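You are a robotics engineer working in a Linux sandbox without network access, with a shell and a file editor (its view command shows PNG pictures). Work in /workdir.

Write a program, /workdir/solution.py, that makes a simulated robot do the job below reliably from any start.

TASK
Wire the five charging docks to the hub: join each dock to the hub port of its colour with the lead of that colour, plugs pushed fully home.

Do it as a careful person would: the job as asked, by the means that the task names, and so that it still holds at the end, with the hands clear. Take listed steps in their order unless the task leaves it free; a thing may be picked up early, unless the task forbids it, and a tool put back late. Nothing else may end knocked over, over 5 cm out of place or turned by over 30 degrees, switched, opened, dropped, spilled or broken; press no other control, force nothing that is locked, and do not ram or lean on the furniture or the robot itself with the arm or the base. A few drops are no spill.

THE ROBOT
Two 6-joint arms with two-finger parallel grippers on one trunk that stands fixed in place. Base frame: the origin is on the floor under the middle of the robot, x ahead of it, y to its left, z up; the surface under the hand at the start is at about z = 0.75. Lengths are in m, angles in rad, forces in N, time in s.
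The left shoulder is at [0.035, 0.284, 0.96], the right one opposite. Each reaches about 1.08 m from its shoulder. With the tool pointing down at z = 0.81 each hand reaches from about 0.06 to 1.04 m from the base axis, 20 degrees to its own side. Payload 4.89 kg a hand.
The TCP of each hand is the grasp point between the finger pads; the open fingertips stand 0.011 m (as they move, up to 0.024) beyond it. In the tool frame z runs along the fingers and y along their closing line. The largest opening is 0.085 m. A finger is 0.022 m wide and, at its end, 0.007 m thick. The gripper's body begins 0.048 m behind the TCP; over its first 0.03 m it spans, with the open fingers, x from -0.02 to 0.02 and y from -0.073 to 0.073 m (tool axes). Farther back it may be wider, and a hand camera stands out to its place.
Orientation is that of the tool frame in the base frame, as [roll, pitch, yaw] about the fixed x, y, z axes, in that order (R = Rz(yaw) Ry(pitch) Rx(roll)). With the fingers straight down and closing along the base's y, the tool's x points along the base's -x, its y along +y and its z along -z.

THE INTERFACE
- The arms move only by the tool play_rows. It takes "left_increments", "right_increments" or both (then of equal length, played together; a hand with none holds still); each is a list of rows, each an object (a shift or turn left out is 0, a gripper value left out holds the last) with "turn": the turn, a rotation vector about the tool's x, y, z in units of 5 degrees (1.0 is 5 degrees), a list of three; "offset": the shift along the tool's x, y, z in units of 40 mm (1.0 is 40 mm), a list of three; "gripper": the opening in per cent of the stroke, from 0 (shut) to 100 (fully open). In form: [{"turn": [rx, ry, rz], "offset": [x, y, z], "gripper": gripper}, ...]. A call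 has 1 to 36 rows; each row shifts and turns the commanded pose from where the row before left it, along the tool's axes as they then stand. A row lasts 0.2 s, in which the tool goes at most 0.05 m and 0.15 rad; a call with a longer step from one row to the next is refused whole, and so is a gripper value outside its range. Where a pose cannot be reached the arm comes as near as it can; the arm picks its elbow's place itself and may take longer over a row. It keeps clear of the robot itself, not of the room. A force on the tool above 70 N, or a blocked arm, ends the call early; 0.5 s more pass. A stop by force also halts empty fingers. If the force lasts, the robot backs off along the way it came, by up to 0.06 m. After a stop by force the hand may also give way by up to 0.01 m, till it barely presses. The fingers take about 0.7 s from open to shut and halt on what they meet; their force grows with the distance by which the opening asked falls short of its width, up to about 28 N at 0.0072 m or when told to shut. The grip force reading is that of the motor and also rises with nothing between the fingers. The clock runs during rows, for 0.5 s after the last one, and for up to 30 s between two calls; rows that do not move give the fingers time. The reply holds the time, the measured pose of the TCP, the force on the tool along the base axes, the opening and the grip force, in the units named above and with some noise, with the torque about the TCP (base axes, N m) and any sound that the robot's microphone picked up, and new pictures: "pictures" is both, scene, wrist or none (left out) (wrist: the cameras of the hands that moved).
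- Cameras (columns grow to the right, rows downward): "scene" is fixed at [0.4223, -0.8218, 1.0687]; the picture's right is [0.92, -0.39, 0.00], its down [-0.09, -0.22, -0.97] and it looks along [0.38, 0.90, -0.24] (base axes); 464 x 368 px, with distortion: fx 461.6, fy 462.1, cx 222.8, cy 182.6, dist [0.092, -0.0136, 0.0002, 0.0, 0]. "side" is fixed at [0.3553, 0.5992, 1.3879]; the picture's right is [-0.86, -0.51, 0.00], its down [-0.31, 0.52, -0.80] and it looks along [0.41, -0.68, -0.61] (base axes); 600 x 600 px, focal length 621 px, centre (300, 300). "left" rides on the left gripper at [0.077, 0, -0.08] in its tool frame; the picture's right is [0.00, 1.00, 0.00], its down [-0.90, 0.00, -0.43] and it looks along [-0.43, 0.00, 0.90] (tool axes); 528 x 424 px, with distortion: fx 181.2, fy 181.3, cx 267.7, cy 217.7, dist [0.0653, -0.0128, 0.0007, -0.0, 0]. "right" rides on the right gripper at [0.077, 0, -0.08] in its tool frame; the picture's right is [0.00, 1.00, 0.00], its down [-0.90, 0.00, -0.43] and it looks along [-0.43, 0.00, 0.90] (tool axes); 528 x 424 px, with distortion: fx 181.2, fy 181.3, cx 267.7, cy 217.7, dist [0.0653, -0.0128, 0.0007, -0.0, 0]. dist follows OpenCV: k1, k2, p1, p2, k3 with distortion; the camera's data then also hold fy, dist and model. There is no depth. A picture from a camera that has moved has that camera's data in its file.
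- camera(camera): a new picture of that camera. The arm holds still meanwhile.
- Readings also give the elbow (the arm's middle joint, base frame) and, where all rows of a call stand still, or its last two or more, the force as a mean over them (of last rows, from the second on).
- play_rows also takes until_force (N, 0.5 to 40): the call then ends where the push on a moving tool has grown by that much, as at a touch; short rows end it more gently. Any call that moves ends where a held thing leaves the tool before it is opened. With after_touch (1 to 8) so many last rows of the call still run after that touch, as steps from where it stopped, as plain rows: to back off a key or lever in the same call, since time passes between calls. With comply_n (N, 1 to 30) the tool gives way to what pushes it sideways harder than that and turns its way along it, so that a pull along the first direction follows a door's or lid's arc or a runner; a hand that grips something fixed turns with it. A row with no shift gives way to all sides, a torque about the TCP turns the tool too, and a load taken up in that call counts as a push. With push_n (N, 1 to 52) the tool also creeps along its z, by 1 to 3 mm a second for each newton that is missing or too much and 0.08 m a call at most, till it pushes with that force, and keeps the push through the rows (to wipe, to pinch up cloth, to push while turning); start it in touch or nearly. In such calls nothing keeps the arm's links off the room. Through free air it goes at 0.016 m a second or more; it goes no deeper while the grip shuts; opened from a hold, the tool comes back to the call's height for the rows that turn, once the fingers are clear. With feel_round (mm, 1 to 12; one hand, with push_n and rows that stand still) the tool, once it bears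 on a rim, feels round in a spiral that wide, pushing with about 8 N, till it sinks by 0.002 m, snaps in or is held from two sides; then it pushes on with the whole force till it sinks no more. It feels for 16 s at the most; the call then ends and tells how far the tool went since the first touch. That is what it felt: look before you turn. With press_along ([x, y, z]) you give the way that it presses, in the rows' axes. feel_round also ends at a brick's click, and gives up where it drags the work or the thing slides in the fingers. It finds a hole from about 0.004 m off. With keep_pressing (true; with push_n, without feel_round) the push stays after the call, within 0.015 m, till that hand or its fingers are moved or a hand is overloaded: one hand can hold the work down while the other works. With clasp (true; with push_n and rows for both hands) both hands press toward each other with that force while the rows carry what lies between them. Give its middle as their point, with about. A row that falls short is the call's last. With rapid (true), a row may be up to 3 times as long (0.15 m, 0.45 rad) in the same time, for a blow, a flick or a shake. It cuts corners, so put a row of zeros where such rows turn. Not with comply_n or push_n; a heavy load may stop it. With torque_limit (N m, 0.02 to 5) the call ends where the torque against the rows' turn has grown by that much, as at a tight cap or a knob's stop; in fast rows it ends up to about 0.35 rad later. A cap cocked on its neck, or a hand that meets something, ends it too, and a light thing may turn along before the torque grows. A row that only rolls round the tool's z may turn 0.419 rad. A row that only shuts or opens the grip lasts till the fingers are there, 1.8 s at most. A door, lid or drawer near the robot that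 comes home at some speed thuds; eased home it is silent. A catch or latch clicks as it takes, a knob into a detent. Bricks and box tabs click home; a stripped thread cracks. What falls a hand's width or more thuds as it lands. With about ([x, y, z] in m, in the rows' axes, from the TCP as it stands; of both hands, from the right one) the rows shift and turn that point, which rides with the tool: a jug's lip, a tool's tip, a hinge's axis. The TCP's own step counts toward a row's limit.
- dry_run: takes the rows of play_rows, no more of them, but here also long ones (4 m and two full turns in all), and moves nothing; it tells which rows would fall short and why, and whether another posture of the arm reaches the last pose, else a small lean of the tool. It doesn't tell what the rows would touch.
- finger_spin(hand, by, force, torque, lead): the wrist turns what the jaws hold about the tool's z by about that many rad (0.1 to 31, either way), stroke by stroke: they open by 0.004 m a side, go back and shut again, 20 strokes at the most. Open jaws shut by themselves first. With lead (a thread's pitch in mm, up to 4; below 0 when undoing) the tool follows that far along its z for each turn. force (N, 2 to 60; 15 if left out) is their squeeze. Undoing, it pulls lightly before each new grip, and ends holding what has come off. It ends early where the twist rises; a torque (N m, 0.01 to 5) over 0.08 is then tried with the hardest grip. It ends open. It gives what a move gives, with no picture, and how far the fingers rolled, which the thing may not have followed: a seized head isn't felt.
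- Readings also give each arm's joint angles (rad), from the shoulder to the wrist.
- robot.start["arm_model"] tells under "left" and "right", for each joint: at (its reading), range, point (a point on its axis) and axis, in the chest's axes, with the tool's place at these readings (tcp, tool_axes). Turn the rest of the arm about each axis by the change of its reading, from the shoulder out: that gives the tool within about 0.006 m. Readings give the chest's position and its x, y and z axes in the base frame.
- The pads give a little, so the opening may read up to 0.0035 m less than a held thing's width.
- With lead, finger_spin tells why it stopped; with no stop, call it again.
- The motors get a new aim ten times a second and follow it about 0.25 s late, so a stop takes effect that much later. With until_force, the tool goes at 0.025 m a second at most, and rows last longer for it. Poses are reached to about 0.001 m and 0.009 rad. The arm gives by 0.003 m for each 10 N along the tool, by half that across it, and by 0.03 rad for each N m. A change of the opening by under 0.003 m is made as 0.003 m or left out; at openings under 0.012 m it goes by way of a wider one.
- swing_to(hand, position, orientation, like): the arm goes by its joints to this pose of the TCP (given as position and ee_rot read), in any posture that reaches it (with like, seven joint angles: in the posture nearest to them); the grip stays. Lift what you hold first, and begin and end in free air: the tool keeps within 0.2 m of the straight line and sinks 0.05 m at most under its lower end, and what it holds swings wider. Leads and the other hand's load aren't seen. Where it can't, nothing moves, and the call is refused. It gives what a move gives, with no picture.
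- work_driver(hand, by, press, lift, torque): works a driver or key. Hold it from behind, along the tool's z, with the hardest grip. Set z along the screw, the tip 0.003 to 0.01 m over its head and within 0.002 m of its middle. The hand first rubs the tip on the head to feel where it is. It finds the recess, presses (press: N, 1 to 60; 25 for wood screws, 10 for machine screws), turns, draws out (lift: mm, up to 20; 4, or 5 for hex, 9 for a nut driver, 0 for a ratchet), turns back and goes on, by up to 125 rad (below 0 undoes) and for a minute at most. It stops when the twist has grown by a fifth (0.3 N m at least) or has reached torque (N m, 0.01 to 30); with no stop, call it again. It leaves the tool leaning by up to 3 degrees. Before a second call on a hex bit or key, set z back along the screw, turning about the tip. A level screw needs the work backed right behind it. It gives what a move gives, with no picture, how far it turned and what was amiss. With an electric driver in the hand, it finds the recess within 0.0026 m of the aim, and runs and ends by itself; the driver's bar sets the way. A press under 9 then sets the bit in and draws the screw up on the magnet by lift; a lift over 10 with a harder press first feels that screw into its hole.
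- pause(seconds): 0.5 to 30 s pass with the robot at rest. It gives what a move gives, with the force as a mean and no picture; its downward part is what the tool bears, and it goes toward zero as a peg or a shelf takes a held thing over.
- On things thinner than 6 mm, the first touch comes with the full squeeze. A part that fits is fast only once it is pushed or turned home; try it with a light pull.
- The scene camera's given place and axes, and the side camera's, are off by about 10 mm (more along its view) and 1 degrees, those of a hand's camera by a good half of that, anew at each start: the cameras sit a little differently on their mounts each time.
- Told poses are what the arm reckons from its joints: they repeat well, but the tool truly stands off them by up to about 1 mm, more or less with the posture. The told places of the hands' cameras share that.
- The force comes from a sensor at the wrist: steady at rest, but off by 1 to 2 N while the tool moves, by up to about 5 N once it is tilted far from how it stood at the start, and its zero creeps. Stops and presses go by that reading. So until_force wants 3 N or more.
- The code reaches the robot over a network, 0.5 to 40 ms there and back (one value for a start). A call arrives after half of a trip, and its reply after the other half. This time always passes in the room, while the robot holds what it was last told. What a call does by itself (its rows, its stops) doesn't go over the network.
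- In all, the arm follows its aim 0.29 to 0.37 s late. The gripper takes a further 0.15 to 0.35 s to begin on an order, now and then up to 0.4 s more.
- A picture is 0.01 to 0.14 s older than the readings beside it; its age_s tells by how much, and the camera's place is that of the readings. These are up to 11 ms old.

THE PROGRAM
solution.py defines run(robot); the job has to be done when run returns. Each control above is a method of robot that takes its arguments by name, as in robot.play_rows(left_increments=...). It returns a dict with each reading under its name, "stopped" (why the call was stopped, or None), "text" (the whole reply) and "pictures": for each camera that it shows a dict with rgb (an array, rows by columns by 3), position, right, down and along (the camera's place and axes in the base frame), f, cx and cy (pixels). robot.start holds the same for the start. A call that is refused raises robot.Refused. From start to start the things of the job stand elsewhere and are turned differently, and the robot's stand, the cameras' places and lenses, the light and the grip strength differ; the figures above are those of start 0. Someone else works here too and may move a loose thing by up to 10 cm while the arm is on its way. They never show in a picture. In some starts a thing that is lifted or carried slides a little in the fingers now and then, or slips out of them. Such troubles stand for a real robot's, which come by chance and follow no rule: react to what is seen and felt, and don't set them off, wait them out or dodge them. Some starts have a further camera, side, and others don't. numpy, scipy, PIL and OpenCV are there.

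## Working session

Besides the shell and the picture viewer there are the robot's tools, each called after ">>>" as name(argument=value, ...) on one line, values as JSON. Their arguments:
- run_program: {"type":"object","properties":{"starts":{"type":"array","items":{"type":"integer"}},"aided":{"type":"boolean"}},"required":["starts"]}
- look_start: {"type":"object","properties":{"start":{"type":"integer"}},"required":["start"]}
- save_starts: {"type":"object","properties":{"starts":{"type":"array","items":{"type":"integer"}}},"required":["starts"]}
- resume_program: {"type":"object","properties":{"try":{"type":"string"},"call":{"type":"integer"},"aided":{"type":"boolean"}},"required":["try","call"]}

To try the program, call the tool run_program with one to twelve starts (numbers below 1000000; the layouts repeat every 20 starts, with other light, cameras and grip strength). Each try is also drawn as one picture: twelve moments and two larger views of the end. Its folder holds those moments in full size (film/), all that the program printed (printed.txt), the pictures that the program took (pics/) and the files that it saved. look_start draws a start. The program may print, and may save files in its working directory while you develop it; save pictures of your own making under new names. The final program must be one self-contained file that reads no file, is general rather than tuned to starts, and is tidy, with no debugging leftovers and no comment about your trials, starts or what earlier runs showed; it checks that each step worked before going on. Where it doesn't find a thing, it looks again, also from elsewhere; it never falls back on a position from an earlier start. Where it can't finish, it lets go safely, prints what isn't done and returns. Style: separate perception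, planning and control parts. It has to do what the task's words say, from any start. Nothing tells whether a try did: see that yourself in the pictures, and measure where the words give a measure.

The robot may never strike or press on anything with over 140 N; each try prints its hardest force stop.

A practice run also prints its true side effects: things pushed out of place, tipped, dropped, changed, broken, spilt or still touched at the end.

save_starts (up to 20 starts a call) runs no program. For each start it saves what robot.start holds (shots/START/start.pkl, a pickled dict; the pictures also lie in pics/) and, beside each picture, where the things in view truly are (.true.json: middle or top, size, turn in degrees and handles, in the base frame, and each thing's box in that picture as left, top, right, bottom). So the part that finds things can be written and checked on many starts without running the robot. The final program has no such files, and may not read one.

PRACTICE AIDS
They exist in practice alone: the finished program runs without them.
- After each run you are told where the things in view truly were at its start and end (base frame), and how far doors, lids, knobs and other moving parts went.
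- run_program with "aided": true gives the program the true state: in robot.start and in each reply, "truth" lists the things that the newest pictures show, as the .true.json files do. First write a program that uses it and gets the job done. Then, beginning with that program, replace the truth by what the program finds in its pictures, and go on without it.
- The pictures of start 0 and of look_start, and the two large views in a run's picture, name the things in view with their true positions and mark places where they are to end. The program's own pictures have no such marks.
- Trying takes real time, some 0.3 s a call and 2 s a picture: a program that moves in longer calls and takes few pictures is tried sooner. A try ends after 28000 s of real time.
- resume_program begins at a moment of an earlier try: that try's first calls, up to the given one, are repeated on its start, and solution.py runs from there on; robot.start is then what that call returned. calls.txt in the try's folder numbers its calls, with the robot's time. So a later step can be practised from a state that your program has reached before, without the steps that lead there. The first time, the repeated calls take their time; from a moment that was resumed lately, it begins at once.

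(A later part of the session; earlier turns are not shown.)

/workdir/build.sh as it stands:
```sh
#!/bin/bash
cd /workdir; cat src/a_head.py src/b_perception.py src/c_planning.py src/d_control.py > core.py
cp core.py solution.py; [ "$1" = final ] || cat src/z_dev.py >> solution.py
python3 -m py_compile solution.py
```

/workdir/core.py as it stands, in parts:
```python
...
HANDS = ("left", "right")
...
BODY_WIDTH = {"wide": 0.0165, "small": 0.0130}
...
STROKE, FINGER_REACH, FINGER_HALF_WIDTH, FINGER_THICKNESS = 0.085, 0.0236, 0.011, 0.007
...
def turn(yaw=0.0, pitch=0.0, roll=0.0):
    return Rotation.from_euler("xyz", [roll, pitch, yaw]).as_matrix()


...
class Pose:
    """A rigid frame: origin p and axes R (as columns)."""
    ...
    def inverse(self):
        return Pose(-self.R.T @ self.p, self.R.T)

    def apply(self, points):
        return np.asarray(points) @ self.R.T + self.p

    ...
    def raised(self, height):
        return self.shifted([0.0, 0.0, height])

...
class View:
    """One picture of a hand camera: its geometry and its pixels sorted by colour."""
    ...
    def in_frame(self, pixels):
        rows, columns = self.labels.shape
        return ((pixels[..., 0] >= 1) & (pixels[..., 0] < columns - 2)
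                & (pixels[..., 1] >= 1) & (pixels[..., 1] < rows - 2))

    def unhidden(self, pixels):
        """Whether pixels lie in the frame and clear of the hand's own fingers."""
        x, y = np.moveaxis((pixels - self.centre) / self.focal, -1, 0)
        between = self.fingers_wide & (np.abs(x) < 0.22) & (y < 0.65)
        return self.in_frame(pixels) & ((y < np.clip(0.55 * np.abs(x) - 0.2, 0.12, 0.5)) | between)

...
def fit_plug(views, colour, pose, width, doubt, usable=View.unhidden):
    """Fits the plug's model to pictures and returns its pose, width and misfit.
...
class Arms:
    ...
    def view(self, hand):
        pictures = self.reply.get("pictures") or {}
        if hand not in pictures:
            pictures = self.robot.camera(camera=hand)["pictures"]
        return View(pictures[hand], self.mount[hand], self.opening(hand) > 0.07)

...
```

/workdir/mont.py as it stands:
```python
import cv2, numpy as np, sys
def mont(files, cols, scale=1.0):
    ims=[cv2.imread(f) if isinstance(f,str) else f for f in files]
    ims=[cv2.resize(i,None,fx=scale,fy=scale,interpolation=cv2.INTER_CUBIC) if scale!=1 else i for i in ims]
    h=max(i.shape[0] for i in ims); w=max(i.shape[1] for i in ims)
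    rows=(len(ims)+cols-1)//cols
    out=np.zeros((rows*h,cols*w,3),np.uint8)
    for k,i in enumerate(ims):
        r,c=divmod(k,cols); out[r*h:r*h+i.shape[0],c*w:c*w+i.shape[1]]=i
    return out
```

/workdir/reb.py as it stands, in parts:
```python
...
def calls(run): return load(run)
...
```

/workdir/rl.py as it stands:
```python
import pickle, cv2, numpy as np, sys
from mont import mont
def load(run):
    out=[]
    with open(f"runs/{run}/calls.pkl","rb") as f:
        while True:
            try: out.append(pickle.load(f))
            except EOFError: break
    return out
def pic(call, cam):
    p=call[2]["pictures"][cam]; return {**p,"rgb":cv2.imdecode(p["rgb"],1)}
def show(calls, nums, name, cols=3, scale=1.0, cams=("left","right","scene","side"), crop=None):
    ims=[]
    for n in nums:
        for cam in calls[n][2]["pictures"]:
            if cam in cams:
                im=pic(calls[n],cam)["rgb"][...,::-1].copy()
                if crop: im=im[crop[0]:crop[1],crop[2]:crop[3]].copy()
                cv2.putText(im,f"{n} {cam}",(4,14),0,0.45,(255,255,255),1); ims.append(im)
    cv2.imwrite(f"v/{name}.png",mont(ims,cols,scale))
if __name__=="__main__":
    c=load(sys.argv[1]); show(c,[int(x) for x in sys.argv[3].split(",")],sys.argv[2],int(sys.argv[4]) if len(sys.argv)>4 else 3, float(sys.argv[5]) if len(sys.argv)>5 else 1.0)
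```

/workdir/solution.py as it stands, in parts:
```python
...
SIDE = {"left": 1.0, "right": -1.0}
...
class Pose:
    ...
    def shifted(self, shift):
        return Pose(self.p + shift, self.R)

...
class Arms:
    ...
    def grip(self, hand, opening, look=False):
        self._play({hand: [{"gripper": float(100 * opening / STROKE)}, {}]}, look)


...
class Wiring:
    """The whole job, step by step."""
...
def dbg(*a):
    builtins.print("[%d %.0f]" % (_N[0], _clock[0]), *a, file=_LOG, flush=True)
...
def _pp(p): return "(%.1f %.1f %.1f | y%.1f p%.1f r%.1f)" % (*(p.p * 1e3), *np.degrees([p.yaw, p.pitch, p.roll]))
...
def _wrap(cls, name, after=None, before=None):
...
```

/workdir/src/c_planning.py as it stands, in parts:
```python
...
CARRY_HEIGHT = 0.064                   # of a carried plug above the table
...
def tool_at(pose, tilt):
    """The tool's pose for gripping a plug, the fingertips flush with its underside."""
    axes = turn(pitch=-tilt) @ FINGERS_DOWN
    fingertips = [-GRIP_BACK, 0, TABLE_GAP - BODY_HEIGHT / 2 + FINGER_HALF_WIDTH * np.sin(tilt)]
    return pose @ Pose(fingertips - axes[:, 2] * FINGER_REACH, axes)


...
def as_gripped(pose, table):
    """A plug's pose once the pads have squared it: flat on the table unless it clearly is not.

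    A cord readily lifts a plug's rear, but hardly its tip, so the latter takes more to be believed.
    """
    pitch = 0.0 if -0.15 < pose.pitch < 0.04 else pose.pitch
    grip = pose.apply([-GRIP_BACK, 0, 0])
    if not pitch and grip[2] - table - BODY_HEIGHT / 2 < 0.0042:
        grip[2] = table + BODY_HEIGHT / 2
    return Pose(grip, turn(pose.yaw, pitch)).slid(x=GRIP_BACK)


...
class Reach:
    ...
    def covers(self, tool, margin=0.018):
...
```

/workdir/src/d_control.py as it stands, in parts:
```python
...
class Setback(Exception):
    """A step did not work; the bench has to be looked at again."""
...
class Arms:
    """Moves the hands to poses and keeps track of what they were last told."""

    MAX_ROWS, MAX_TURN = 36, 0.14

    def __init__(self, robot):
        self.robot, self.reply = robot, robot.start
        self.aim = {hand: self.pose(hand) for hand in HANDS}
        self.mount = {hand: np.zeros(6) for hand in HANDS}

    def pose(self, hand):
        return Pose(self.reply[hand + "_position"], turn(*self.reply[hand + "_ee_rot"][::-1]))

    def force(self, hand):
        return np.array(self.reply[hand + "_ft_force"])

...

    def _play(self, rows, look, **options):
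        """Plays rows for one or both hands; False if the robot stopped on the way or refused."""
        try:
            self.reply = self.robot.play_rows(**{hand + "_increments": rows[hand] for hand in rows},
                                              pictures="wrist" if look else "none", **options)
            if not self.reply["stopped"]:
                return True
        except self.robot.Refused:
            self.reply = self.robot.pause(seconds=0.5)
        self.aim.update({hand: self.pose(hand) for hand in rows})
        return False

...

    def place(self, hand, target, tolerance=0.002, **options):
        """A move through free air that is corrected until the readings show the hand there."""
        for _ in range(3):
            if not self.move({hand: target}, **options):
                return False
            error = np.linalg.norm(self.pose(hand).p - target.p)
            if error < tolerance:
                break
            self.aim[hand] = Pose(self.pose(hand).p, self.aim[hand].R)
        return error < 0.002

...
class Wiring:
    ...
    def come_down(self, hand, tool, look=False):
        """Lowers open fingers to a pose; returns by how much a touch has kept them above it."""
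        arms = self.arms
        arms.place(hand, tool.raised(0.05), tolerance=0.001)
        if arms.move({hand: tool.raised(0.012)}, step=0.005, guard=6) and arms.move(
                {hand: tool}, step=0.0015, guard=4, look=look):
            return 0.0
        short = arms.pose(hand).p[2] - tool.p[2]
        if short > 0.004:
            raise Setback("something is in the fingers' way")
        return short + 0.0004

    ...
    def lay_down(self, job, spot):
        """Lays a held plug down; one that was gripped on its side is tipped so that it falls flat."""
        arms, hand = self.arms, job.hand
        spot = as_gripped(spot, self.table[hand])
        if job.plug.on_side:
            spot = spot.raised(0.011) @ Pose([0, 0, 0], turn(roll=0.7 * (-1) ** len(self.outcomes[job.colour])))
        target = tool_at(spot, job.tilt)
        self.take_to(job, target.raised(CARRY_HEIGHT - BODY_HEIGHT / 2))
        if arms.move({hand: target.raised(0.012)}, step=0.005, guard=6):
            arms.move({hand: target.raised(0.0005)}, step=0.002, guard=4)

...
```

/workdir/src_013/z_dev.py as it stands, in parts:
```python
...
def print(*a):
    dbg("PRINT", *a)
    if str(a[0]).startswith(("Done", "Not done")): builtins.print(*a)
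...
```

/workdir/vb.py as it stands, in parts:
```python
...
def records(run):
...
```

```bash
cd /workdir; cat fuzz1.txt | head -30; cat > t20.py <<'EOF'
from reb import *
import glob,pickle,re
data=[]
for run in sorted(x[5:] for x in glob.glob('runs/01[1235]_*')):
    c=calls(run); r=records(run)[0]; L=open(f"runs/{run}/log.txt").read().split("\n")
    for i,l in enumerate(L):
        if "CARRY" not in l: continue
        loc=[x for x in L[i+1:i+5] if "locate" in x][:2]
        if len(loc)<2: continue
        kind,col=l.split()[3:5]; hand="left" if " left " in l else "right"
        v=list(map(float,re.search(r"\((\S+) (\S+) (\S+) \| y(\S+) p(\S+) r",loc[0]).groups()))
        t=list(map(float,re.search(r"T\((\S+) (\S+) (\S+) \| y(\S+) t(\S+) ",loc[1]).groups()))
        ns=[int(x.split()[0][1:]) for x in loc]
        if not all(hand in c[n][2]["pictures"] for n in ns): continue
        data.append(dict(run=run,n=ns[0],kind=kind,col=col,v=v,t=t,pics=[c[n][2]["pictures"][hand] for n in ns],mount=r["mount"][hand],table=r["table"][hand]))
pickle.dump(data,open("t20.pkl","wb")); print(len(data))
EOF
python3 t20.py; cat > t21.py <<'EOF'
from core import *
import pickle
data=pickle.load(open("t20.pkl","rb")); out=[]
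for d in data:
    V=[View({**p,"rgb":cv2.imdecode(p["rgb"],1)},d["mount"],False) for p in d["pics"]]
    g=Pose(np.array(d["v"][:3])/1e3,turn(*np.radians(d["v"][3:5])))
    us=lambda view,px: view.unhidden(px) if view is V[0] else view.in_frame(px)
    P,w,f=fit_plug(V,d["col"],g,BODY_WIDTH[d["kind"]],(0.01,0.01,0.004,0.05,0.2,0.3,1e-5),us)
    dz=(P.apply([-0.0135,0,0])[2]-d["table"]-0.0041)*1e3
    out.append((d["v"][4],np.degrees(P.pitch),90-d["t"][4],dz,d["t"][2]-754,f))
    o=out[-1]
    if abs(o[0])>2 or abs(o[2])>2 or abs(o[1])>3.5: print(d["run"],d["n"],d["kind"][0],d["col"][0],"survey p%.1f | close p%.1f T%.0f | dz %.1f T%.0f f%.2f"%o)
out=np.array(out); fl=out[:,2]==0; print(fl.sum(),out[fl].mean(0).round(2),out[fl].std(0).round(2),out[fl].min(0).round(1),out[fl].max(0).round(1))
EOF
python3 t21.py
```

```text
299
011_start0 60 s r survey p-0.0 | close p3.8 T0 | dz 1.8 T0 f0.09
011_start0 159 w y survey p0.0 | close p3.0 T3 | dz 0.5 T1 f0.07
011_start15 254 s o survey p-0.0 | close p6.6 T1 | dz 4.0 T1 f0.11
011_start15 286 w o survey p-0.0 | close p4.9 T0 | dz 1.2 T0 f0.08
011_start5 58 s y survey p0.0 | close p3.6 T2 | dz 0.8 T1 f0.09
011_start5 158 s g survey p0.0 | close p4.0 T0 | dz 0.7 T0 f0.08
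011_start5 358 s r survey p0.0 | close p3.8 T2 | dz 0.6 T1 f0.09
011_start5 389 w r survey p-6.0 | close p0.3 T0 | dz 0.3 T0 f0.08
011_start7 73 s r survey p-0.0 | close p5.0 T0 | dz 1.4 T0 f0.09
011_start7 137 s g survey p0.0 | close p3.5 T0 | dz -0.1 T0 f0.08
011_start7 255 s y survey p-0.0 | close p3.6 T2 | dz 0.5 T1 f0.07
011_start7 275 s y survey p-0.0 | close p6.5 T2 | dz 2.1 T1 f0.08
011_start7 308 w y survey p-6.3 | close p1.1 T0 | dz 0.2 T0 f0.07
011_start8 180 s y survey p0.0 | close p4.0 T2 | dz 0.7 T1 f0.07
011_start9 38 w g survey p0.0 | close p5.1 T2 | dz -0.3 T1 f0.09
011_start9 71 s g survey p0.0 | close p6.1 T0 | dz -0.3 T0 f0.09
011_start9 164 s r survey p-0.0 | close p4.0 T0 | dz 1.1 T0 f0.09
011_start9 195 w r survey p-4.7 | close p0.6 T0 | dz 0.1 T0 f0.08
011_start9 249 s y survey p-0.0 | close p5.0 T2 | dz 1.6 T1 f0.08
011_start9 336 w b survey p-0.0 | close p4.8 T0 | dz 2.0 T0 f0.09
012_start1 38 s o survey p-0.0 | close p5.7 T0 | dz -0.8 T0 f0.09
012_start1 136 w r survey p-5.3 | close p-1.3 T0 | dz -0.5 T0 f0.07
012_start1 264 w g survey p-0.0 | close p4.0 T0 | dz 0.4 T0 f0.07
012_start1 370 w b survey p0.0 | close p4.5 T0 | dz 1.3 T0 f0.10
012_start1 421 w b survey p0.0 | close p5.1 T3 | dz 1.3 T1 f0.07
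012_start10 160 s y survey p5.7 | close p6.2 T5 | dz -0.5 T2 f0.07
012_start10 224 s g survey p0.0 | close p4.6 T0 | dz 0.4 T0 f0.07
012_start10 375 s b survey p-5.5 | close p0.6 T0 | dz 0.3 T0 f0.10
012_start11 69 s r survey p-0.0 | close p3.9 T0 | dz 1.4 T0 f0.09
012_start11 199 s g survey p0.0 | close p3.7 T0 | dz 0.1 T0 f0.09
012_start11 251 s o survey p-0.0 | close p3.7 T0 | dz 0.7 T0 f0.07
012_start2 78 s r survey p0.0 | close p3.6 T0 | dz 1.9 T0 f0.10
012_start2 328 s g survey p0.0 | close p4.7 T0 | dz 2.0 T0 f0.11
012_start2 381 s o survey p-0.0 | close p5.9 T2 | dz 2.5 T1 f0.10
012_start3 137 w y survey p-4.4 | close p-0.4 T0 | dz -1.2 T0 f0.07
012_start3 207 s g survey p0.0 | close p3.8 T0 | dz -0.1 T0 f0.07
012_start3 262 s o survey p-0.0 | close p3.8 T0 | dz -0.2 T0 f0.07
012_start4 71 s r survey p-0.0 | close p4.2 T0 | dz 1.0 T0 f0.09
012_start4 136 w y survey p0.0 | close p3.8 T4 | dz 2.7 T1 f0.10
012_start4 171 w g survey p0.0 | close p4.3 T0 | dz -1.8 T0 f0.15
012_start4 203 s g survey p0.0 | close p4.3 T0 | dz 0.3 T0 f0.11
012_start4 325 w b survey p-0.0 | close p4.6 T0 | dz 2.3 T0 f0.10
012_start6 135 w y survey p-5.0 | close p-0.0 T0 | dz 0.4 T0 f0.08
012_start6 209 s g survey p0.0 | close p3.8 T0 | dz 0.1 T0 f0.08
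012_start6 293 w o survey p-0.0 | close p4.1 T0 | dz 0.2 T0 f0.06
012_start6 364 s b survey p-0.0 | close p4.0 T0 | dz 0.4 T0 f0.08
013_start12 101 s y survey p-0.0 | close p4.0 T0 | dz 1.5 T0 f0.08
013_start12 153 s y survey p4.5 | close p3.7 T5 | dz -0.4 T1 f0.06
013_start12 219 s g survey p0.0 | close p4.0 T0 | dz 0.5 T0 f0.09
013_start13 38 w g survey p-0.0 | close p4.4 T0 | dz 1.1 T0 f0.08
013_start13 73 s g survey p0.0 | close p3.6 T0 | dz 0.3 T0 f0.08
013_start14 38 w g survey p-0.0 | close p5.7 T0 | dz 2.0 T0 f0.09
013_start14 71 s g survey p0.0 | close p3.6 T0 | dz 0.2 T0 f0.10
013_start14 103 s o survey p0.0 | close p6.2 T0 | dz 1.2 T0 f0.10
013_start14 134 w o survey p5.9 | close p6.0 T7 | dz 1.3 T2 f0.09
013_start14 164 w r survey p0.0 | close p-14.7 T0 | dz 3.2 T0 f0.19
013_start14 199 s r survey p0.0 | close p4.4 T0 | dz 1.9 T0 f0.11
013_start14 253 s y survey p-0.0 | close p6.7 T2 | dz 2.1 T1 f0.10
013_start14 320 w b survey p0.0 | close p4.4 T0 | dz 2.2 T0 f0.09
013_start14 374 s b survey p-4.4 | close p-0.4 T0 | dz 1.7 T0 f0.14
013_start16 38 w g survey p-0.0 | close p6.0 T0 | dz 1.5 T0 f0.09
013_start16 70 s g survey p0.0 | close p6.1 T0 | dz 1.0 T0 f0.08
013_start16 101 s o survey p0.0 | close p4.0 T0 | dz 1.8 T0 f0.10
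013_start16 132 w o survey p-0.0 | close p4.3 T0 | dz 1.9 T0 f0.08
013_start16 165 w b survey p0.0 | close p3.9 T0 | dz 1.7 T0 f0.08
013_start16 197 s b survey p-0.0 | close p4.7 T2 | dz 0.8 T1 f0.10
013_start16 229 s r survey p0.0 | close p3.7 T0 | dz -0.2 T0 f0.12
013_start16 318 s y survey p-0.0 | close p4.1 T0 | dz 0.3 T0 f0.08
013_start17 121 s y survey p-0.0 | close p4.4 T1 | dz 2.1 T0 f0.08
013_start17 246 s o survey p-0.0 | close p4.1 T0 | dz 1.1 T0 f0.09
013_start18 103 s y survey p0.0 | close p5.0 T0 | dz 1.2 T0 f0.09
013_start18 157 w y survey p-5.4 | close p1.2 T0 | dz 0.0 T0 f0.07
013_start18 249 w g survey p0.0 | close p4.1 T0 | dz -0.1 T0 f0.08
013_start18 282 s g survey p0.0 | close p5.7 T0 | dz 1.4 T0 f0.08
013_start18 337 s o survey p-0.0 | close p5.6 T0 | dz 1.6 T0 f0.07
013_start18 368 w o survey p-0.0 | close p4.1 T0 | dz -0.3 T0 f0.07
013_start19 38 s r survey p0.0 | close p4.8 T0 | dz 0.8 T0 f0.10
013_start19 168 w g survey p-0.0 | close p4.7 T0 | dz 1.2 T0 f0.08
013_start19 199 s g survey p0.0 | close p3.8 T0 | dz -0.1 T0 f0.09
013_start19 230 s o survey p0.0 | close p5.3 T0 | dz 1.3 T0 f0.07
015_start1 38 s o survey p-0.0 | close p6.5 T0 | dz 0.0 T0 f0.07
015_start1 97 w o survey p2.4 | close p5.3 T4 | dz 1.0 T1 f0.08
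015_start1 133 s r survey p0.0 | close p4.7 T0 | dz 1.6 T0 f0.10
015_start1 246 s y survey p-0.0 | close p4.2 T0 | dz 1.3 T0 f0.09
015_start1 281 w y survey p-8.7 | close p0.8 T0 | dz 0.1 T0 f0.07
015_start1 427 s g survey p0.0 | close p4.4 T0 | dz 1.7 T0 f0.08
015_start1 486 s o survey p6.2 | close p7.7 T7 | dz 1.4 T2 f0.07
015_start1 519 w b survey p0.0 | close p4.6 T0 | dz 1.8 T0 f0.09
015_start1 540 s b survey p-0.0 | close p5.6 T0 | dz 2.2 T0 f0.09
015_start10 194 s y survey p6.6 | close p9.2 T7 | dz 1.0 T2 f0.07
015_start10 287 s g survey p0.0 | close p4.3 T0 | dz 0.2 T0 f0.07
015_start10 343 s o survey p2.4 | close p5.0 T2 | dz 0.0 T1 f0.07
015_start14 38 w g survey p-0.0 | close p4.7 T0 | dz 1.9 T0 f0.09
015_start14 74 s g survey p0.0 | close p4.4 T0 | dz 0.1 T0 f0.10
015_start14 136 s o survey p-0.0 | close p7.1 T0 | dz 1.8 T0 f0.09
015_start14 184 w o survey p4.4 | close p6.6 T7 | dz 1.5 T2 f0.10
015_start14 205 w o survey p8.7 | close p11.5 T10 | dz 3.8 T2 f0.10
015_start14 248 w r survey p0.0 | close p-16.1 T0 | dz 4.5 T0 f0.19
015_start14 345 s y survey p-0.0 | close p6.8 T2 | dz 1.9 T1 f0.10
015_start14 368 s y survey p-0.0 | close p5.7 T0 | dz 2.2 T0 f0.09
015_start14 443 w b survey p0.0 | close p4.8 T0 | dz 2.3 T0 f0.09
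015_start14 480 s b survey p-0.0 | close p-6.6 T0 | dz 2.1 T0 f0.17
015_start18 38 s r survey p0.0 | close p3.8 T0 | dz 0.3 T0 f0.08
015_start18 115 w r survey p-10.1 | close p0.7 T0 | dz 0.7 T0 f0.08
015_start18 184 w r survey p4.3 | close p7.0 T6 | dz 1.8 T2 f0.09
015_start18 225 s y survey p0.0 | close p4.6 T0 | dz 1.4 T0 f0.08
015_start18 340 w g survey p0.0 | close p3.7 T0 | dz 0.2 T0 f0.07
015_start18 374 s g survey p0.0 | close p4.6 T0 | dz 0.2 T0 f0.08
015_start18 452 s o survey p-0.0 | close p5.1 T0 | dz 1.7 T0 f0.08
015_start18 487 w o survey p-0.0 | close p4.0 T0 | dz 0.7 T0 f0.07
015_start6 96 w r survey p0.0 | close p-2.7 T3 | dz 3.0 T1 f0.14
015_start6 284 s g survey p0.0 | close p3.9 T0 | dz -0.1 T0 f0.08
015_start6 421 s o survey p0.0 | close p4.3 T0 | dz 1.6 T0 f0.12
015_start6 456 w b survey p-0.0 | close p3.9 T0 | dz 1.4 T0 f0.07
015_start6 492 s b survey p-0.0 | close p5.2 T0 | dz 1.6 T0 f0.08
015_start7 318 s y survey p-0.0 | close p3.8 T2 | dz 0.2 T1 f0.08
015_start7 340 s y survey p-0.0 | close p6.2 T2 | dz 2.0 T1 f0.08
015_start7 362 s y survey p-0.0 | close p4.8 T0 | dz 1.4 T0 f0.08
265 [-0.25  2.26  0.    0.51  0.    0.09] [1.24 2.39 0.   0.95 0.   0.02] [-10.1 -16.1   0.   -2.3   0.    0.1] [-0.   7.1  0.   4.5  0.   0.2]
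```

```bash
cd /workdir; cat fuzz1.txt | head -30; cat > t22.py <<'EOF'
from core import *
from rl import load
import glob
E=[]
for run in sorted(x[5:] for x in glob.glob('runs/01[23]_*'))+['015_start7','015_start14']:
    c=load(run); P=lambda r,h: Pose(r[h+"_position"],turn(*r[h+"_ee_rot"][::-1]))
    aim={h:P(c[0][2],h) for h in HANDS}
    for n,(name,kw,r) in enumerate(c[1:],1):
        for h in HANDS:
            if h+"_increments" not in kw: continue
            for row in kw[h+"_increments"]:
                aim[h]=aim[h]@Pose(np.array(row.get("offset",[0,0,0]))*0.04,Rotation.from_rotvec(np.radians(np.array(row.get("turn",[0,0,0]))*5)).as_matrix())
            if r["stopped"]: aim[h]=P(r,h); continue
            off=aim[h].inverse()@P(r,h); E.append((np.linalg.norm(off.p)*1e3,np.linalg.norm(r[h+"_ft_force"]),Rotation.from_matrix(off.R).magnitude(),np.linalg.norm(r[h+"_moment"])))
E=np.array(E); free=E[:,1]<4
print(len(E),"free pos",np.percentile(E[free,0],[50,90,99,99.9,100]).round(1),"ang",np.percentile(E[free,2],[50,90,99,100]).round(3))
print("loaded",np.percentile(E[~free,0]-0.4*E[~free,1],[50,99,100]).round(1),"ang",np.percentile(E[~free,2],[50,99,100]).round(3),E[:,1].max(),E[:,3].max())
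EOF
python3 t22.py
```

```text
ok 300
8077 free pos [1.3 3.4 6.9 8.3 9.4] ang [0.005 0.01  0.016 0.027]
loaded [-1.4  3.3  6.1] ang [0.01  0.026 0.039] 40.4635638568824 0.7573638491504595
```

```bash
cd /workdir; python3 - <<'EOF'
def sub(path, old, new):
    s=open(path).read(); assert s.count(old)==1, (path, old, s.count(old)); open(path,'w').write(s.replace(old,new))
C,D=('src/c_planning.py','src/d_control.py')
sub(C,"-0.15 < pose.pitch < 0.04","-0.25 < pose.pitch < 0.04")
sub(C,"BODY_HEIGHT / 2 < 0.0042","BODY_HEIGHT / 2 < 0.0035")
s=open(D).read()
a=s.index('    def _play(self'); b=s.index('    def place(self')
s=s[:a]+'''    def _fell_short(self, hand):
        """Whether a hand could not follow its rows, by the robot's word or by more than lag and give explain."""
        off, load = self.aim[hand].inverse() @ self.pose(hand), np.linalg.norm(self.force(hand))
        return (f"{hand} hand out of reach" in self.reply["text"]
                or np.linalg.norm(off.p) > 0.015 + 0.0005 * load
                or Rotation.from_matrix(off.R).magnitude() > 0.045 + 0.001 * load)

    def _play(self, rows, look, **options):
        """Plays rows for one or both hands; False if they were refused, stopped or fell short."""
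        try:
            self.reply = self.robot.play_rows(**{hand + "_increments": rows[hand] for hand in rows},
                                              pictures="wrist" if look else "none", **options)
            astray = [hand for hand in rows if self.reply["stopped"] or self._fell_short(hand)]
        except self.robot.Refused:
            self.reply = self.robot.pause(seconds=0.5)
            astray = list(rows)
        self.aim.update({hand: self.pose(hand) for hand in astray})
        return not astray

    def _row(self, hand, target, left):
        """The next of so many equal rows to a target; it takes up what rounding left of the last one."""
        rest = self.aim[hand].inverse() @ target
        offset = np.round(rest.p / left / 0.04, 3)
        spin = np.round(np.degrees(Rotation.from_matrix(rest.R).as_rotvec()) / left / 5, 3)
        self.aim[hand] = self.aim[hand] @ Pose(offset * 0.04, Rotation.from_rotvec(np.radians(spin * 5)).as_matrix())
        return {"offset": offset.tolist(), "turn": spin.tolist()}

    def move(self, targets, step=0.04, opening=None, guard=None, look=False):
        """Moves one or both hands in a straight line; False if they did not get there."""
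        count = 1
        for hand, target in targets.items():
            rest = self.aim[hand].inverse() @ target
            count = max(count, int(np.ceil(np.linalg.norm(rest.p) / step)),
                        int(np.ceil(Rotation.from_matrix(rest.R).magnitude() / self.MAX_TURN)))
        options = {} if guard is None else {"until_force": guard}
        for first in range(count, 0, -self.MAX_ROWS):
            lefts = range(first, max(first - self.MAX_ROWS, 0), -1)
            settle = look and lefts[-1] == 1
            rows = {hand: [self._row(hand, target, left) for left in lefts] + [{}] * settle
                    for hand, target in targets.items()}
            if opening is not None and first == count:
                for hand in rows:
                    rows[hand][0]["gripper"] = float(100 * opening / STROKE)
            if not self._play(rows, settle, **options):
                return False
        return True

'''+s[b:]
open(D,'w').write(s)
sub(D,"MAX_ROWS, MAX_TURN = 36, 0.14","MAX_ROWS, MAX_TURN = 35, 0.14      # a call keeps one more row for settling before a picture")
sub(D,'''        arms.place(hand, tool.raised(0.05), tolerance=0.001)
''','''        if not arms.place(hand, tool.raised(0.05), tolerance=0.001):
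            raise Setback("the hand does not get there")
''')
sub(D,'''            spot = spot.raised(0.011) @ Pose([0, 0, 0], turn(roll=0.7 * (-1) ** len(self.outcomes[job.colour])))
''','''            roll = 0.7 * (-1) ** len(self.outcomes[job.colour])
            tipped = (spot.raised(0.011) @ Pose([0, 0, 0], turn(roll=angle)) for angle in (roll, -roll))
            spot = next((pose for pose in tipped
                         if self.reach[hand].covers(tool_at(pose, job.tilt).raised(CARRY_HEIGHT))), spot)
''')
EOF
./build.sh; awk 'length>120{print FILENAME":"FNR": "length}' src/[a-d]*.py; grep -n "PUSH_\|HOME" src/d_control.py | head -20; awk '/CARRY small red/{p=1} p{print; n++} n>7{exit}' runs/015_start14/log.txt | cut -c1-260; grep "seat ('red', 'small')" runs/015_start14/log.txt; grep -h "push True" runs/015_start{7,14,6,10}/log.txt | sed 's/.*\(\* .*\)lat.*/\1/' | awk '{print $2, $NF}' | tr '\n' ';'
```

```text
115:    HOME, HOME_IF_PROVEN = 0.0012, 0.0025                   # a plug that stands out less looks home
116:    PUSH_AT_MOUTH, PUSH_AFTER_SNAP, HARDEST_PUSH = 22, 26, 48
204:        if -seat.p[0] < (self.HOME_IF_PROVEN if proven else self.HOME) and abs(seat.yaw) < 0.14:
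353:                limit = max(self.PUSH_AFTER_SNAP + harder, peak + 6)
356:                limit = self.PUSH_AT_MOUTH + harder if gap() > tip - 0.0025 else self.HARDEST_PUSH
359:        return key in self.snapped or (gap() < self.HOME and not self.has_slid(job, hold))
[286 551] CARRY small red (842.3 -23.6 755.9 | y-7.5 p-1.7 r7.0) left tilt0 open22 -> port (854.8 175.0 754.0 | y23.2 p-0.0 r0.0)
[289 558]   locate (843.3 -23.3 754.4 | y-7.3 p0.0 r0.0) f0.09 T(843 -23 754 | y-7 t90 h8) w22.5
[292 563]   locate (843.1 -22.9 754.4 | y-7.0 p0.0 r0.0) f0.10 T(843 -23 754 | y-7 t90 h8) w22.5
[293 565]   grip 12.9
[295 579]   slid False [-0.6 -0.4] (826.9 224.1 813.8 | y-0.5 p-0.7 r-0.1) T(826 224 813 | y-1 t92 h10)
[305 591] HEARD snap
[309 594]   push True 879.3:3 879.8:4 880.8:8 881.8:11 882.0:14 882.7:17 885.2:13* 886.1:17 886.2:21 886.3:24 886.6:30 lat [3.9 5.1]
[315 603]   seat ('red', 'small') 1.0 -0.4 f0.11 T(899 225 787 | y0 t94 h11)
[315 603]   seat ('red', 'small') 1.0 -0.4 f0.11 T(899 225 787 | y0 t94 h11)
[530 1018]   seat ('red', 'small') 0.5 -0.2 f0.14 T(899 225 787 | y0 t94 h11)
884.6:14 884.8:29;885.0:11 885.8:36;885.2:16 885.4:29;885.0:14 885.4:36;885.3:12 885.5:31;884.5:15 884.7:30;886.2:18 886.5:35;883.5:13 884.3:28;882.4:17 882.5:28;883.7:21 883.7:28;885.2:13 885.6:27;886.0:21 888.9:39;884.8:14 885.2:27;885.3:21 889.0:40;887.6:17 888.0:30;886.1:17 886.6:30;885.6:14 887.5:35;883.6:13 884.7:30;884.5:12 885.3:27;885.2:17 885.5:26;885.4:21 885.6:32;883.1:16 884.1:36;879.7:12 879.9:27;881.8:13 882.5:37;885.4:17 885.5:26;885.4:17 885.6:29;884.5:12 885.5:36;885.5:18 885.6:27;885.1:17 885.3:26;885.3:12 885.5:27;885.3:15 885.4:27;884.8:19 888.5:35;885.0:20 885.2:29;886.0:14 888.2:35;885.8:16 885.9:27;885.3:16 885.8:31;884.5:12 887.0:34;885.6:15 885.9:29;884.3:13 885.5:26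;882.6:12 883.0:31;
```

```bash
cd /workdir; grep -hoE "\([-0-9 ]+ y-?[0-9]+ p-?[0-9]+ r-?([3-9][0-9]|1[0-9][0-9]) f[0-9.inf]+\)" runs/01[1235]_*/log.txt | head; grep -hoE "T\([^)]* h(1[7-9]|2[0-9])\)" runs/01[1235]_*/log.txt | head -5
./build.sh; cat >> solution.py <<'EOF'
_take, _count = Wiring.take_to, [0]
def _faulty(s, job, target, look=False):
    if look:
        _count[0] += 1
        if _count[0] in (1, 2, 4, 7, 9):
            a, h = s.arms, job.hand; now = a.aim[h]; share = {1: 0.0, 2: 0.5, 4: 0.2, 7: 0.97, 9: 0.3}[_count[0]]
            mid = Pose(now.p + share * (target.p - now.p), now.R)
            a.move({h: mid}, step=0.012, guard=6)
            if _count[0] in (2, 9): a.move({h: mid.shifted([-0.01, 0, -0.015]) @ Pose([0, 0, 0], turn(roll=0.9))}, step=0.005, guard=6)
            if _count[0] in (1, 4): a.move({h: mid.shifted([-0.02, 0, -0.012]) @ Pose([0, 0, 0], turn(roll=-0.95 * SIDE[h] * -1))}, step=0.005, guard=6)
            a.grip(h, 0.04); a.move({h: mid.raised(0.02)}); a.grip(h, 0.0); dbg("INJECTED DROP")
            raise Setback("the plug slipped out")
    return _take(s, job, target, look)
Wiring.take_to = _faulty
_wrap(Arms, "_fell_short", lambda r, s, h: r and dbg("SHORT", h, _pp(s.aim[h]), _pp(s.pose(h))))
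EOF
```

```text
(no output)
```

>>> run_program(starts=[18,1,9,5], aided=true)

```text
start 18: the program ran to its end; ended at 1248 s after 634 calls; force stops 0; side effects: none; picture: runs/016_start18/film.png
truly, at the start (base frame, m): blue charging lead middle [0.678, 0.238, 0.752]; wide blue plug middle [0.794, 0.186, 0.754], turned -98.0 degrees; small blue plug middle [0.802, 0.256, 0.754], turned -98.0 degrees; red charging lead middle [0.674, 0.131, 0.752]; wide red plug middle [0.746, 0.026, 0.754], turned -130.0 degrees; small red plug middle [0.789, 0.081, 0.754], turned -130.0 degrees; orange charging lead middle [0.712, -0.037, 0.752]; wide orange plug middle [0.834, 0.016, 0.754], turned -94.0 degrees; small orange plug middle [0.827, -0.054, 0.754], turned -94.0 degrees; yellow charging lead middle [0.686, -0.191, 0.752]; wide yellow plug middle [0.775, -0.282, 0.754], turned -119.0 degrees; small yellow plug middle [0.809, -0.22, 0.754], turned -119.0 degrees; green charging lead middle [0.663, -0.397, 0.752]; wide green plug middle [0.79, -0.4, 0.754], turned -107.0 degrees; small green plug middle [0.768, -0.466, 0.754], turned -107.0 degrees; docked smartwatch middle [0.948, -0.315, 0.814], turned -90.0 degrees
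truly, at the end (base frame, m): blue charging lead middle [0.772, -0.046, 0.769]; wide blue plug middle [0.887, -0.135, 0.788], turned -90.0 degrees; small blue plug middle [0.886, 0.045, 0.788], turned -90.0 degrees; red charging lead middle [0.8, 0.065, 0.769]; wide red plug middle [0.887, -0.095, 0.788], turned -91.0 degrees; small red plug middle [0.886, 0.225, 0.788], turned -89.0 degrees; orange charging lead middle [0.78, -0.3, 0.771]; wide orange plug middle [0.887, -0.175, 0.788], turned -90.0 degrees; small orange plug middle [0.886, -0.405, 0.788], turned -90.0 degrees; yellow charging lead middle [0.776, 0.026, 0.768]; wide yellow plug middle [0.887, -0.055, 0.788], turned -91.0 degrees; small yellow plug middle [0.886, 0.135, 0.788], turned -89.0 degrees; green charging lead middle [0.768, -0.266, 0.767]; wide green plug middle [0.887, -0.215, 0.788], turned -89.0 degrees; small green plug middle [0.886, -0.315, 0.788], turned -91.0 degrees; docked smartwatch middle [0.948, -0.405, 0.814], turned -90.0 degrees
Done: all ten plugs are home.

start 1: the program ran to its end; ended at 1162 s after 590 calls; force stops 0; side effects: none; picture: runs/016_start1/film.png
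truly, at the start (base frame, m): blue charging lead middle [0.72, 0.289, 0.752]; wide blue plug middle [0.843, 0.256, 0.754], turned -89.0 degrees; small blue plug middle [0.84, 0.326, 0.754], turned -89.0 degrees; red charging lead middle [0.597, -0.007, 0.751]; wide red plug middle [0.715, -0.053, 0.754], turned -96.0 degrees; small red plug middle [0.721, 0.017, 0.754], turned -96.0 degrees; orange charging lead middle [0.715, -0.081, 0.754]; wide orange plug middle [0.828, -0.028, 0.754], turned -81.0 degrees; small orange plug middle [0.838, -0.097, 0.754], turned -81.0 degrees; yellow charging lead middle [0.638, -0.183, 0.752]; wide yellow plug middle [0.765, -0.174, 0.754], turned -70.0 degrees; small yellow plug middle [0.739, -0.108, 0.754], turned -70.0 degrees; green charging lead middle [0.592, -0.381, 0.751]; wide green plug middle [0.672, -0.282, 0.754], turned -55.0 degrees; small green plug middle [0.711, -0.34, 0.754], turned -55.0 degrees
truly, at the end (base frame, m): blue charging lead middle [0.772, 0.008, 0.769]; wide blue plug middle [0.887, -0.085, 0.788], turned -90.0 degrees; small blue plug middle [0.886, 0.095, 0.788], turned -90.0 degrees; red charging lead middle [0.8, 0.115, 0.769]; wide red plug middle [0.887, -0.045, 0.788], turned -90.0 degrees; small red plug middle [0.886, 0.275, 0.788], turned -89.0 degrees; orange charging lead middle [0.778, -0.237, 0.768]; wide orange plug middle [0.887, -0.125, 0.788], turned -90.0 degrees; small orange plug middle [0.886, -0.355, 0.788], turned -91.0 degrees; yellow charging lead middle [0.773, 0.091, 0.768]; wide yellow plug middle [0.887, -0.005, 0.788], turned -90.0 degrees; small yellow plug middle [0.886, 0.185, 0.788], turned -89.0 degrees; green charging lead middle [0.768, -0.208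, 0.769]; wide green plug middle [0.887, -0.165, 0.788], turned -90.0 degrees; small green plug middle [0.886, -0.265, 0.788], turned -90.0 degrees; docked smartwatch middle [0.948, -0.355, 0.814], turned -90.0 degrees
Done: all ten plugs are home.

start 9: the program ran to its end; ended at 1398 s after 682 calls; force stops 0; side effects: none; picture: runs/016_start9/film.png
truly, at the start (base frame, m): blue charging lead middle [0.704, 0.223, 0.752]; wide blue plug middle [0.83, 0.243, 0.754], turned -65.0 degrees; small blue plug middle [0.799, 0.305, 0.754], turned -65.0 degrees; red charging lead middle [0.614, 0.007, 0.752]; wide red plug middle [0.74, 0.024, 0.754], turned -67.0 degrees; small red plug middle [0.712, 0.087, 0.754], turned -67.0 degrees; orange charging lead middle [0.738, -0.076, 0.752]; wide orange plug middle [0.86, -0.043, 0.754], turned -91.0 degrees; small orange plug middle [0.858, -0.113, 0.754], turned -91.0 degrees; yellow charging lead middle [0.722, -0.281, 0.753]; wide yellow plug middle [0.845, -0.252, 0.754], turned -60.0 degrees; small yellow plug middle [0.81, -0.19, 0.754], turned -63.0 degrees; green charging lead middle [0.706, -0.302, 0.753]; wide green plug middle [0.833, -0.317, 0.755], turned -108.0 degrees; small green plug middle [0.803, -0.379, 0.754], turned -113.0 degrees; docked smartwatch middle [0.948, -0.265, 0.814], turned -90.0 degrees
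truly, at the end (base frame, m): blue charging lead middle [0.773, 0.005, 0.767]; wide blue plug middle [0.887, -0.085, 0.788], turned -90.0 degrees; small blue plug middle [0.886, 0.095, 0.788], turned -90.0 degrees; red charging lead middle [0.799, 0.114, 0.772]; wide red plug middle [0.887, -0.045, 0.788], turned -90.0 degrees; small red plug middle [0.886, 0.275, 0.788], turned -89.0 degrees; orange charging lead middle [0.779, -0.24, 0.77]; wide orange plug middle [0.887, -0.125, 0.788], turned -89.0 degrees; small orange plug middle [0.886, -0.355, 0.788], turned -90.0 degrees; yellow charging lead middle [0.786, 0.062, 0.764]; wide yellow plug middle [0.887, -0.005, 0.789], turned -90.0 degrees; small yellow plug middle [0.886, 0.185, 0.788], turned -90.0 degrees; green charging lead middle [0.773, -0.238, 0.767]; wide green plug middle [0.887, -0.165, 0.788], turned -89.0 degrees; small green plug middle [0.885, -0.264, 0.788], turned -92.0 degrees; docked smartwatch middle [0.948, -0.355, 0.814], turned -90.0 degrees
Done: all ten plugs are home.

start 5: the program ran to its end; ended at 1257 s after 654 calls; force stops 0; side effects: none; picture: runs/016_start5/film.png
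truly, at the start (base frame, m): blue charging lead middle [0.707, 0.27, 0.752]; wide blue plug middle [0.834, 0.261, 0.754], turned -78.0 degrees; small blue plug middle [0.818, 0.329, 0.754], turned -78.0 degrees; red charging lead middle [0.661, 0.042, 0.752]; wide red plug middle [0.788, 0.057, 0.754], turned -67.0 degrees; small red plug middle [0.76, 0.121, 0.754], turned -67.0 degrees; orange charging lead middle [0.729, -0.089, 0.752]; wide orange plug middle [0.852, -0.057, 0.754], turned -91.0 degrees; small orange plug middle [0.849, -0.127, 0.754], turned -91.0 degrees; yellow charging lead middle [0.644, -0.064, 0.753]; wide yellow plug middle [0.761, -0.114, 0.754], turned -97.0 degrees; small yellow plug middle [0.768, -0.044, 0.754], turned -97.0 degrees; green charging lead middle [0.665, -0.342, 0.752]; wide green plug middle [0.792, -0.331, 0.754], turned -101.0 degrees; small green plug middle [0.777, -0.4, 0.754], turned -101.0 degrees; docked smartwatch middle [0.948, -0.355, 0.814], turned -90.0 degrees
truly, at the end (base frame, m): blue charging lead middle [0.772, 0.005, 0.768]; wide blue plug middle [0.887, -0.085, 0.788], turned -91.0 degrees; small blue plug middle [0.886, 0.095, 0.788], turned -90.0 degrees; red charging lead middle [0.797, 0.116, 0.775]; wide red plug middle [0.887, -0.044, 0.788], turned -91.0 degrees; small red plug middle [0.886, 0.274, 0.788], turned -89.0 degrees; orange charging lead middle [0.778, -0.239, 0.771]; wide orange plug middle [0.887, -0.125, 0.788], turned -89.0 degrees; small orange plug middle [0.886, -0.355, 0.788], turned -91.0 degrees; yellow charging lead middle [0.774, 0.092, 0.767]; wide yellow plug middle [0.887, -0.005, 0.788], turned -91.0 degrees; small yellow plug middle [0.886, 0.185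, 0.788], turned -90.0 degrees; green charging lead middle [0.768, -0.216, 0.767]; wide green plug middle [0.887, -0.165, 0.788], turned -90.0 degrees; small green plug middle [0.886, -0.265, 0.788], turned -91.0 degrees; docked smartwatch middle [0.948, -0.355, 0.814], turned -90.0 degrees
Done: all ten plugs are home.
```

```bash
cd /workdir && cat build.sh && ./build.sh final && wc -l solution.py && ls runs | tail -12
```

```text
#!/bin/bash
cd /workdir; cat src/a_head.py src/b_perception.py src/c_planning.py src/d_control.py > core.py
cp core.py solution.py; [ "$1" = final ] || cat src/z_dev.py >> solution.py
python3 -m py_compile solution.py
1635 solution.py
013_start19
014_start14
015_start1
015_start10
015_start14
015_start18
015_start6
015_start7
016_start1
016_start18
016_start5
016_start9
```

```bash
cd /workdir && for d in runs/016_*; do echo "== $d"; grep -E "SHORT|PRINT" $d/log.txt | head -12; cat $d/printed.txt | tail -5 | cut -c1-200; done
```

```text
== runs/016_start1
[49 110] PRINT orange lead: the plug slipped out
[71 162] PRINT orange lead: the plug slipped out
[135 285] PRINT orange lead: the plug slipped out
[228 466] PRINT red lead: the plug slipped out
[310 630] PRINT yellow lead: the plug slipped out
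[590 1162] PRINT Done: all ten plugs are home.
Done: all ten plugs are home.
== runs/016_start18
[48 104] PRINT red lead: the plug slipped out
[70 150] PRINT red lead: the plug slipped out
[131 261] PRINT red lead: the plug slipped out
[269 540] PRINT yellow lead: the plug slipped out
[352 709] PRINT green lead: the plug slipped out
[634 1248] PRINT Done: all ten plugs are home.
Done: all ten plugs are home.
== runs/016_start5
[89 193] PRINT yellow lead: the plug slipped out
[109 236] SHORT right (760.0 -49.9 820.0 | y155.7 p10.0 r-128.4) (761.6 -51.0 822.4 | y156.0 p9.9 r-138.5)
[112 241] PRINT yellow lead: the plug slipped out
[195 397] PRINT yellow lead: the plug slipped out
[312 619] PRINT green lead: the plug slipped out
[372 730] PRINT orange lead: the plug slipped out
[654 1257] PRINT Done: all ten plugs are home.
Done: all ten plugs are home.
== runs/016_start9
[48 107] PRINT green lead: the plug slipped out
[70 157] PRINT green lead: the plug slipped out
[169 372] PRINT yellow lead: the plug slipped out
[339 734] PRINT green lead: the plug slipped out
[397 850] PRINT orange lead: the plug slipped out
[682 1398] PRINT Done: all ten plugs are home.
Done: all ten plugs are home.
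```

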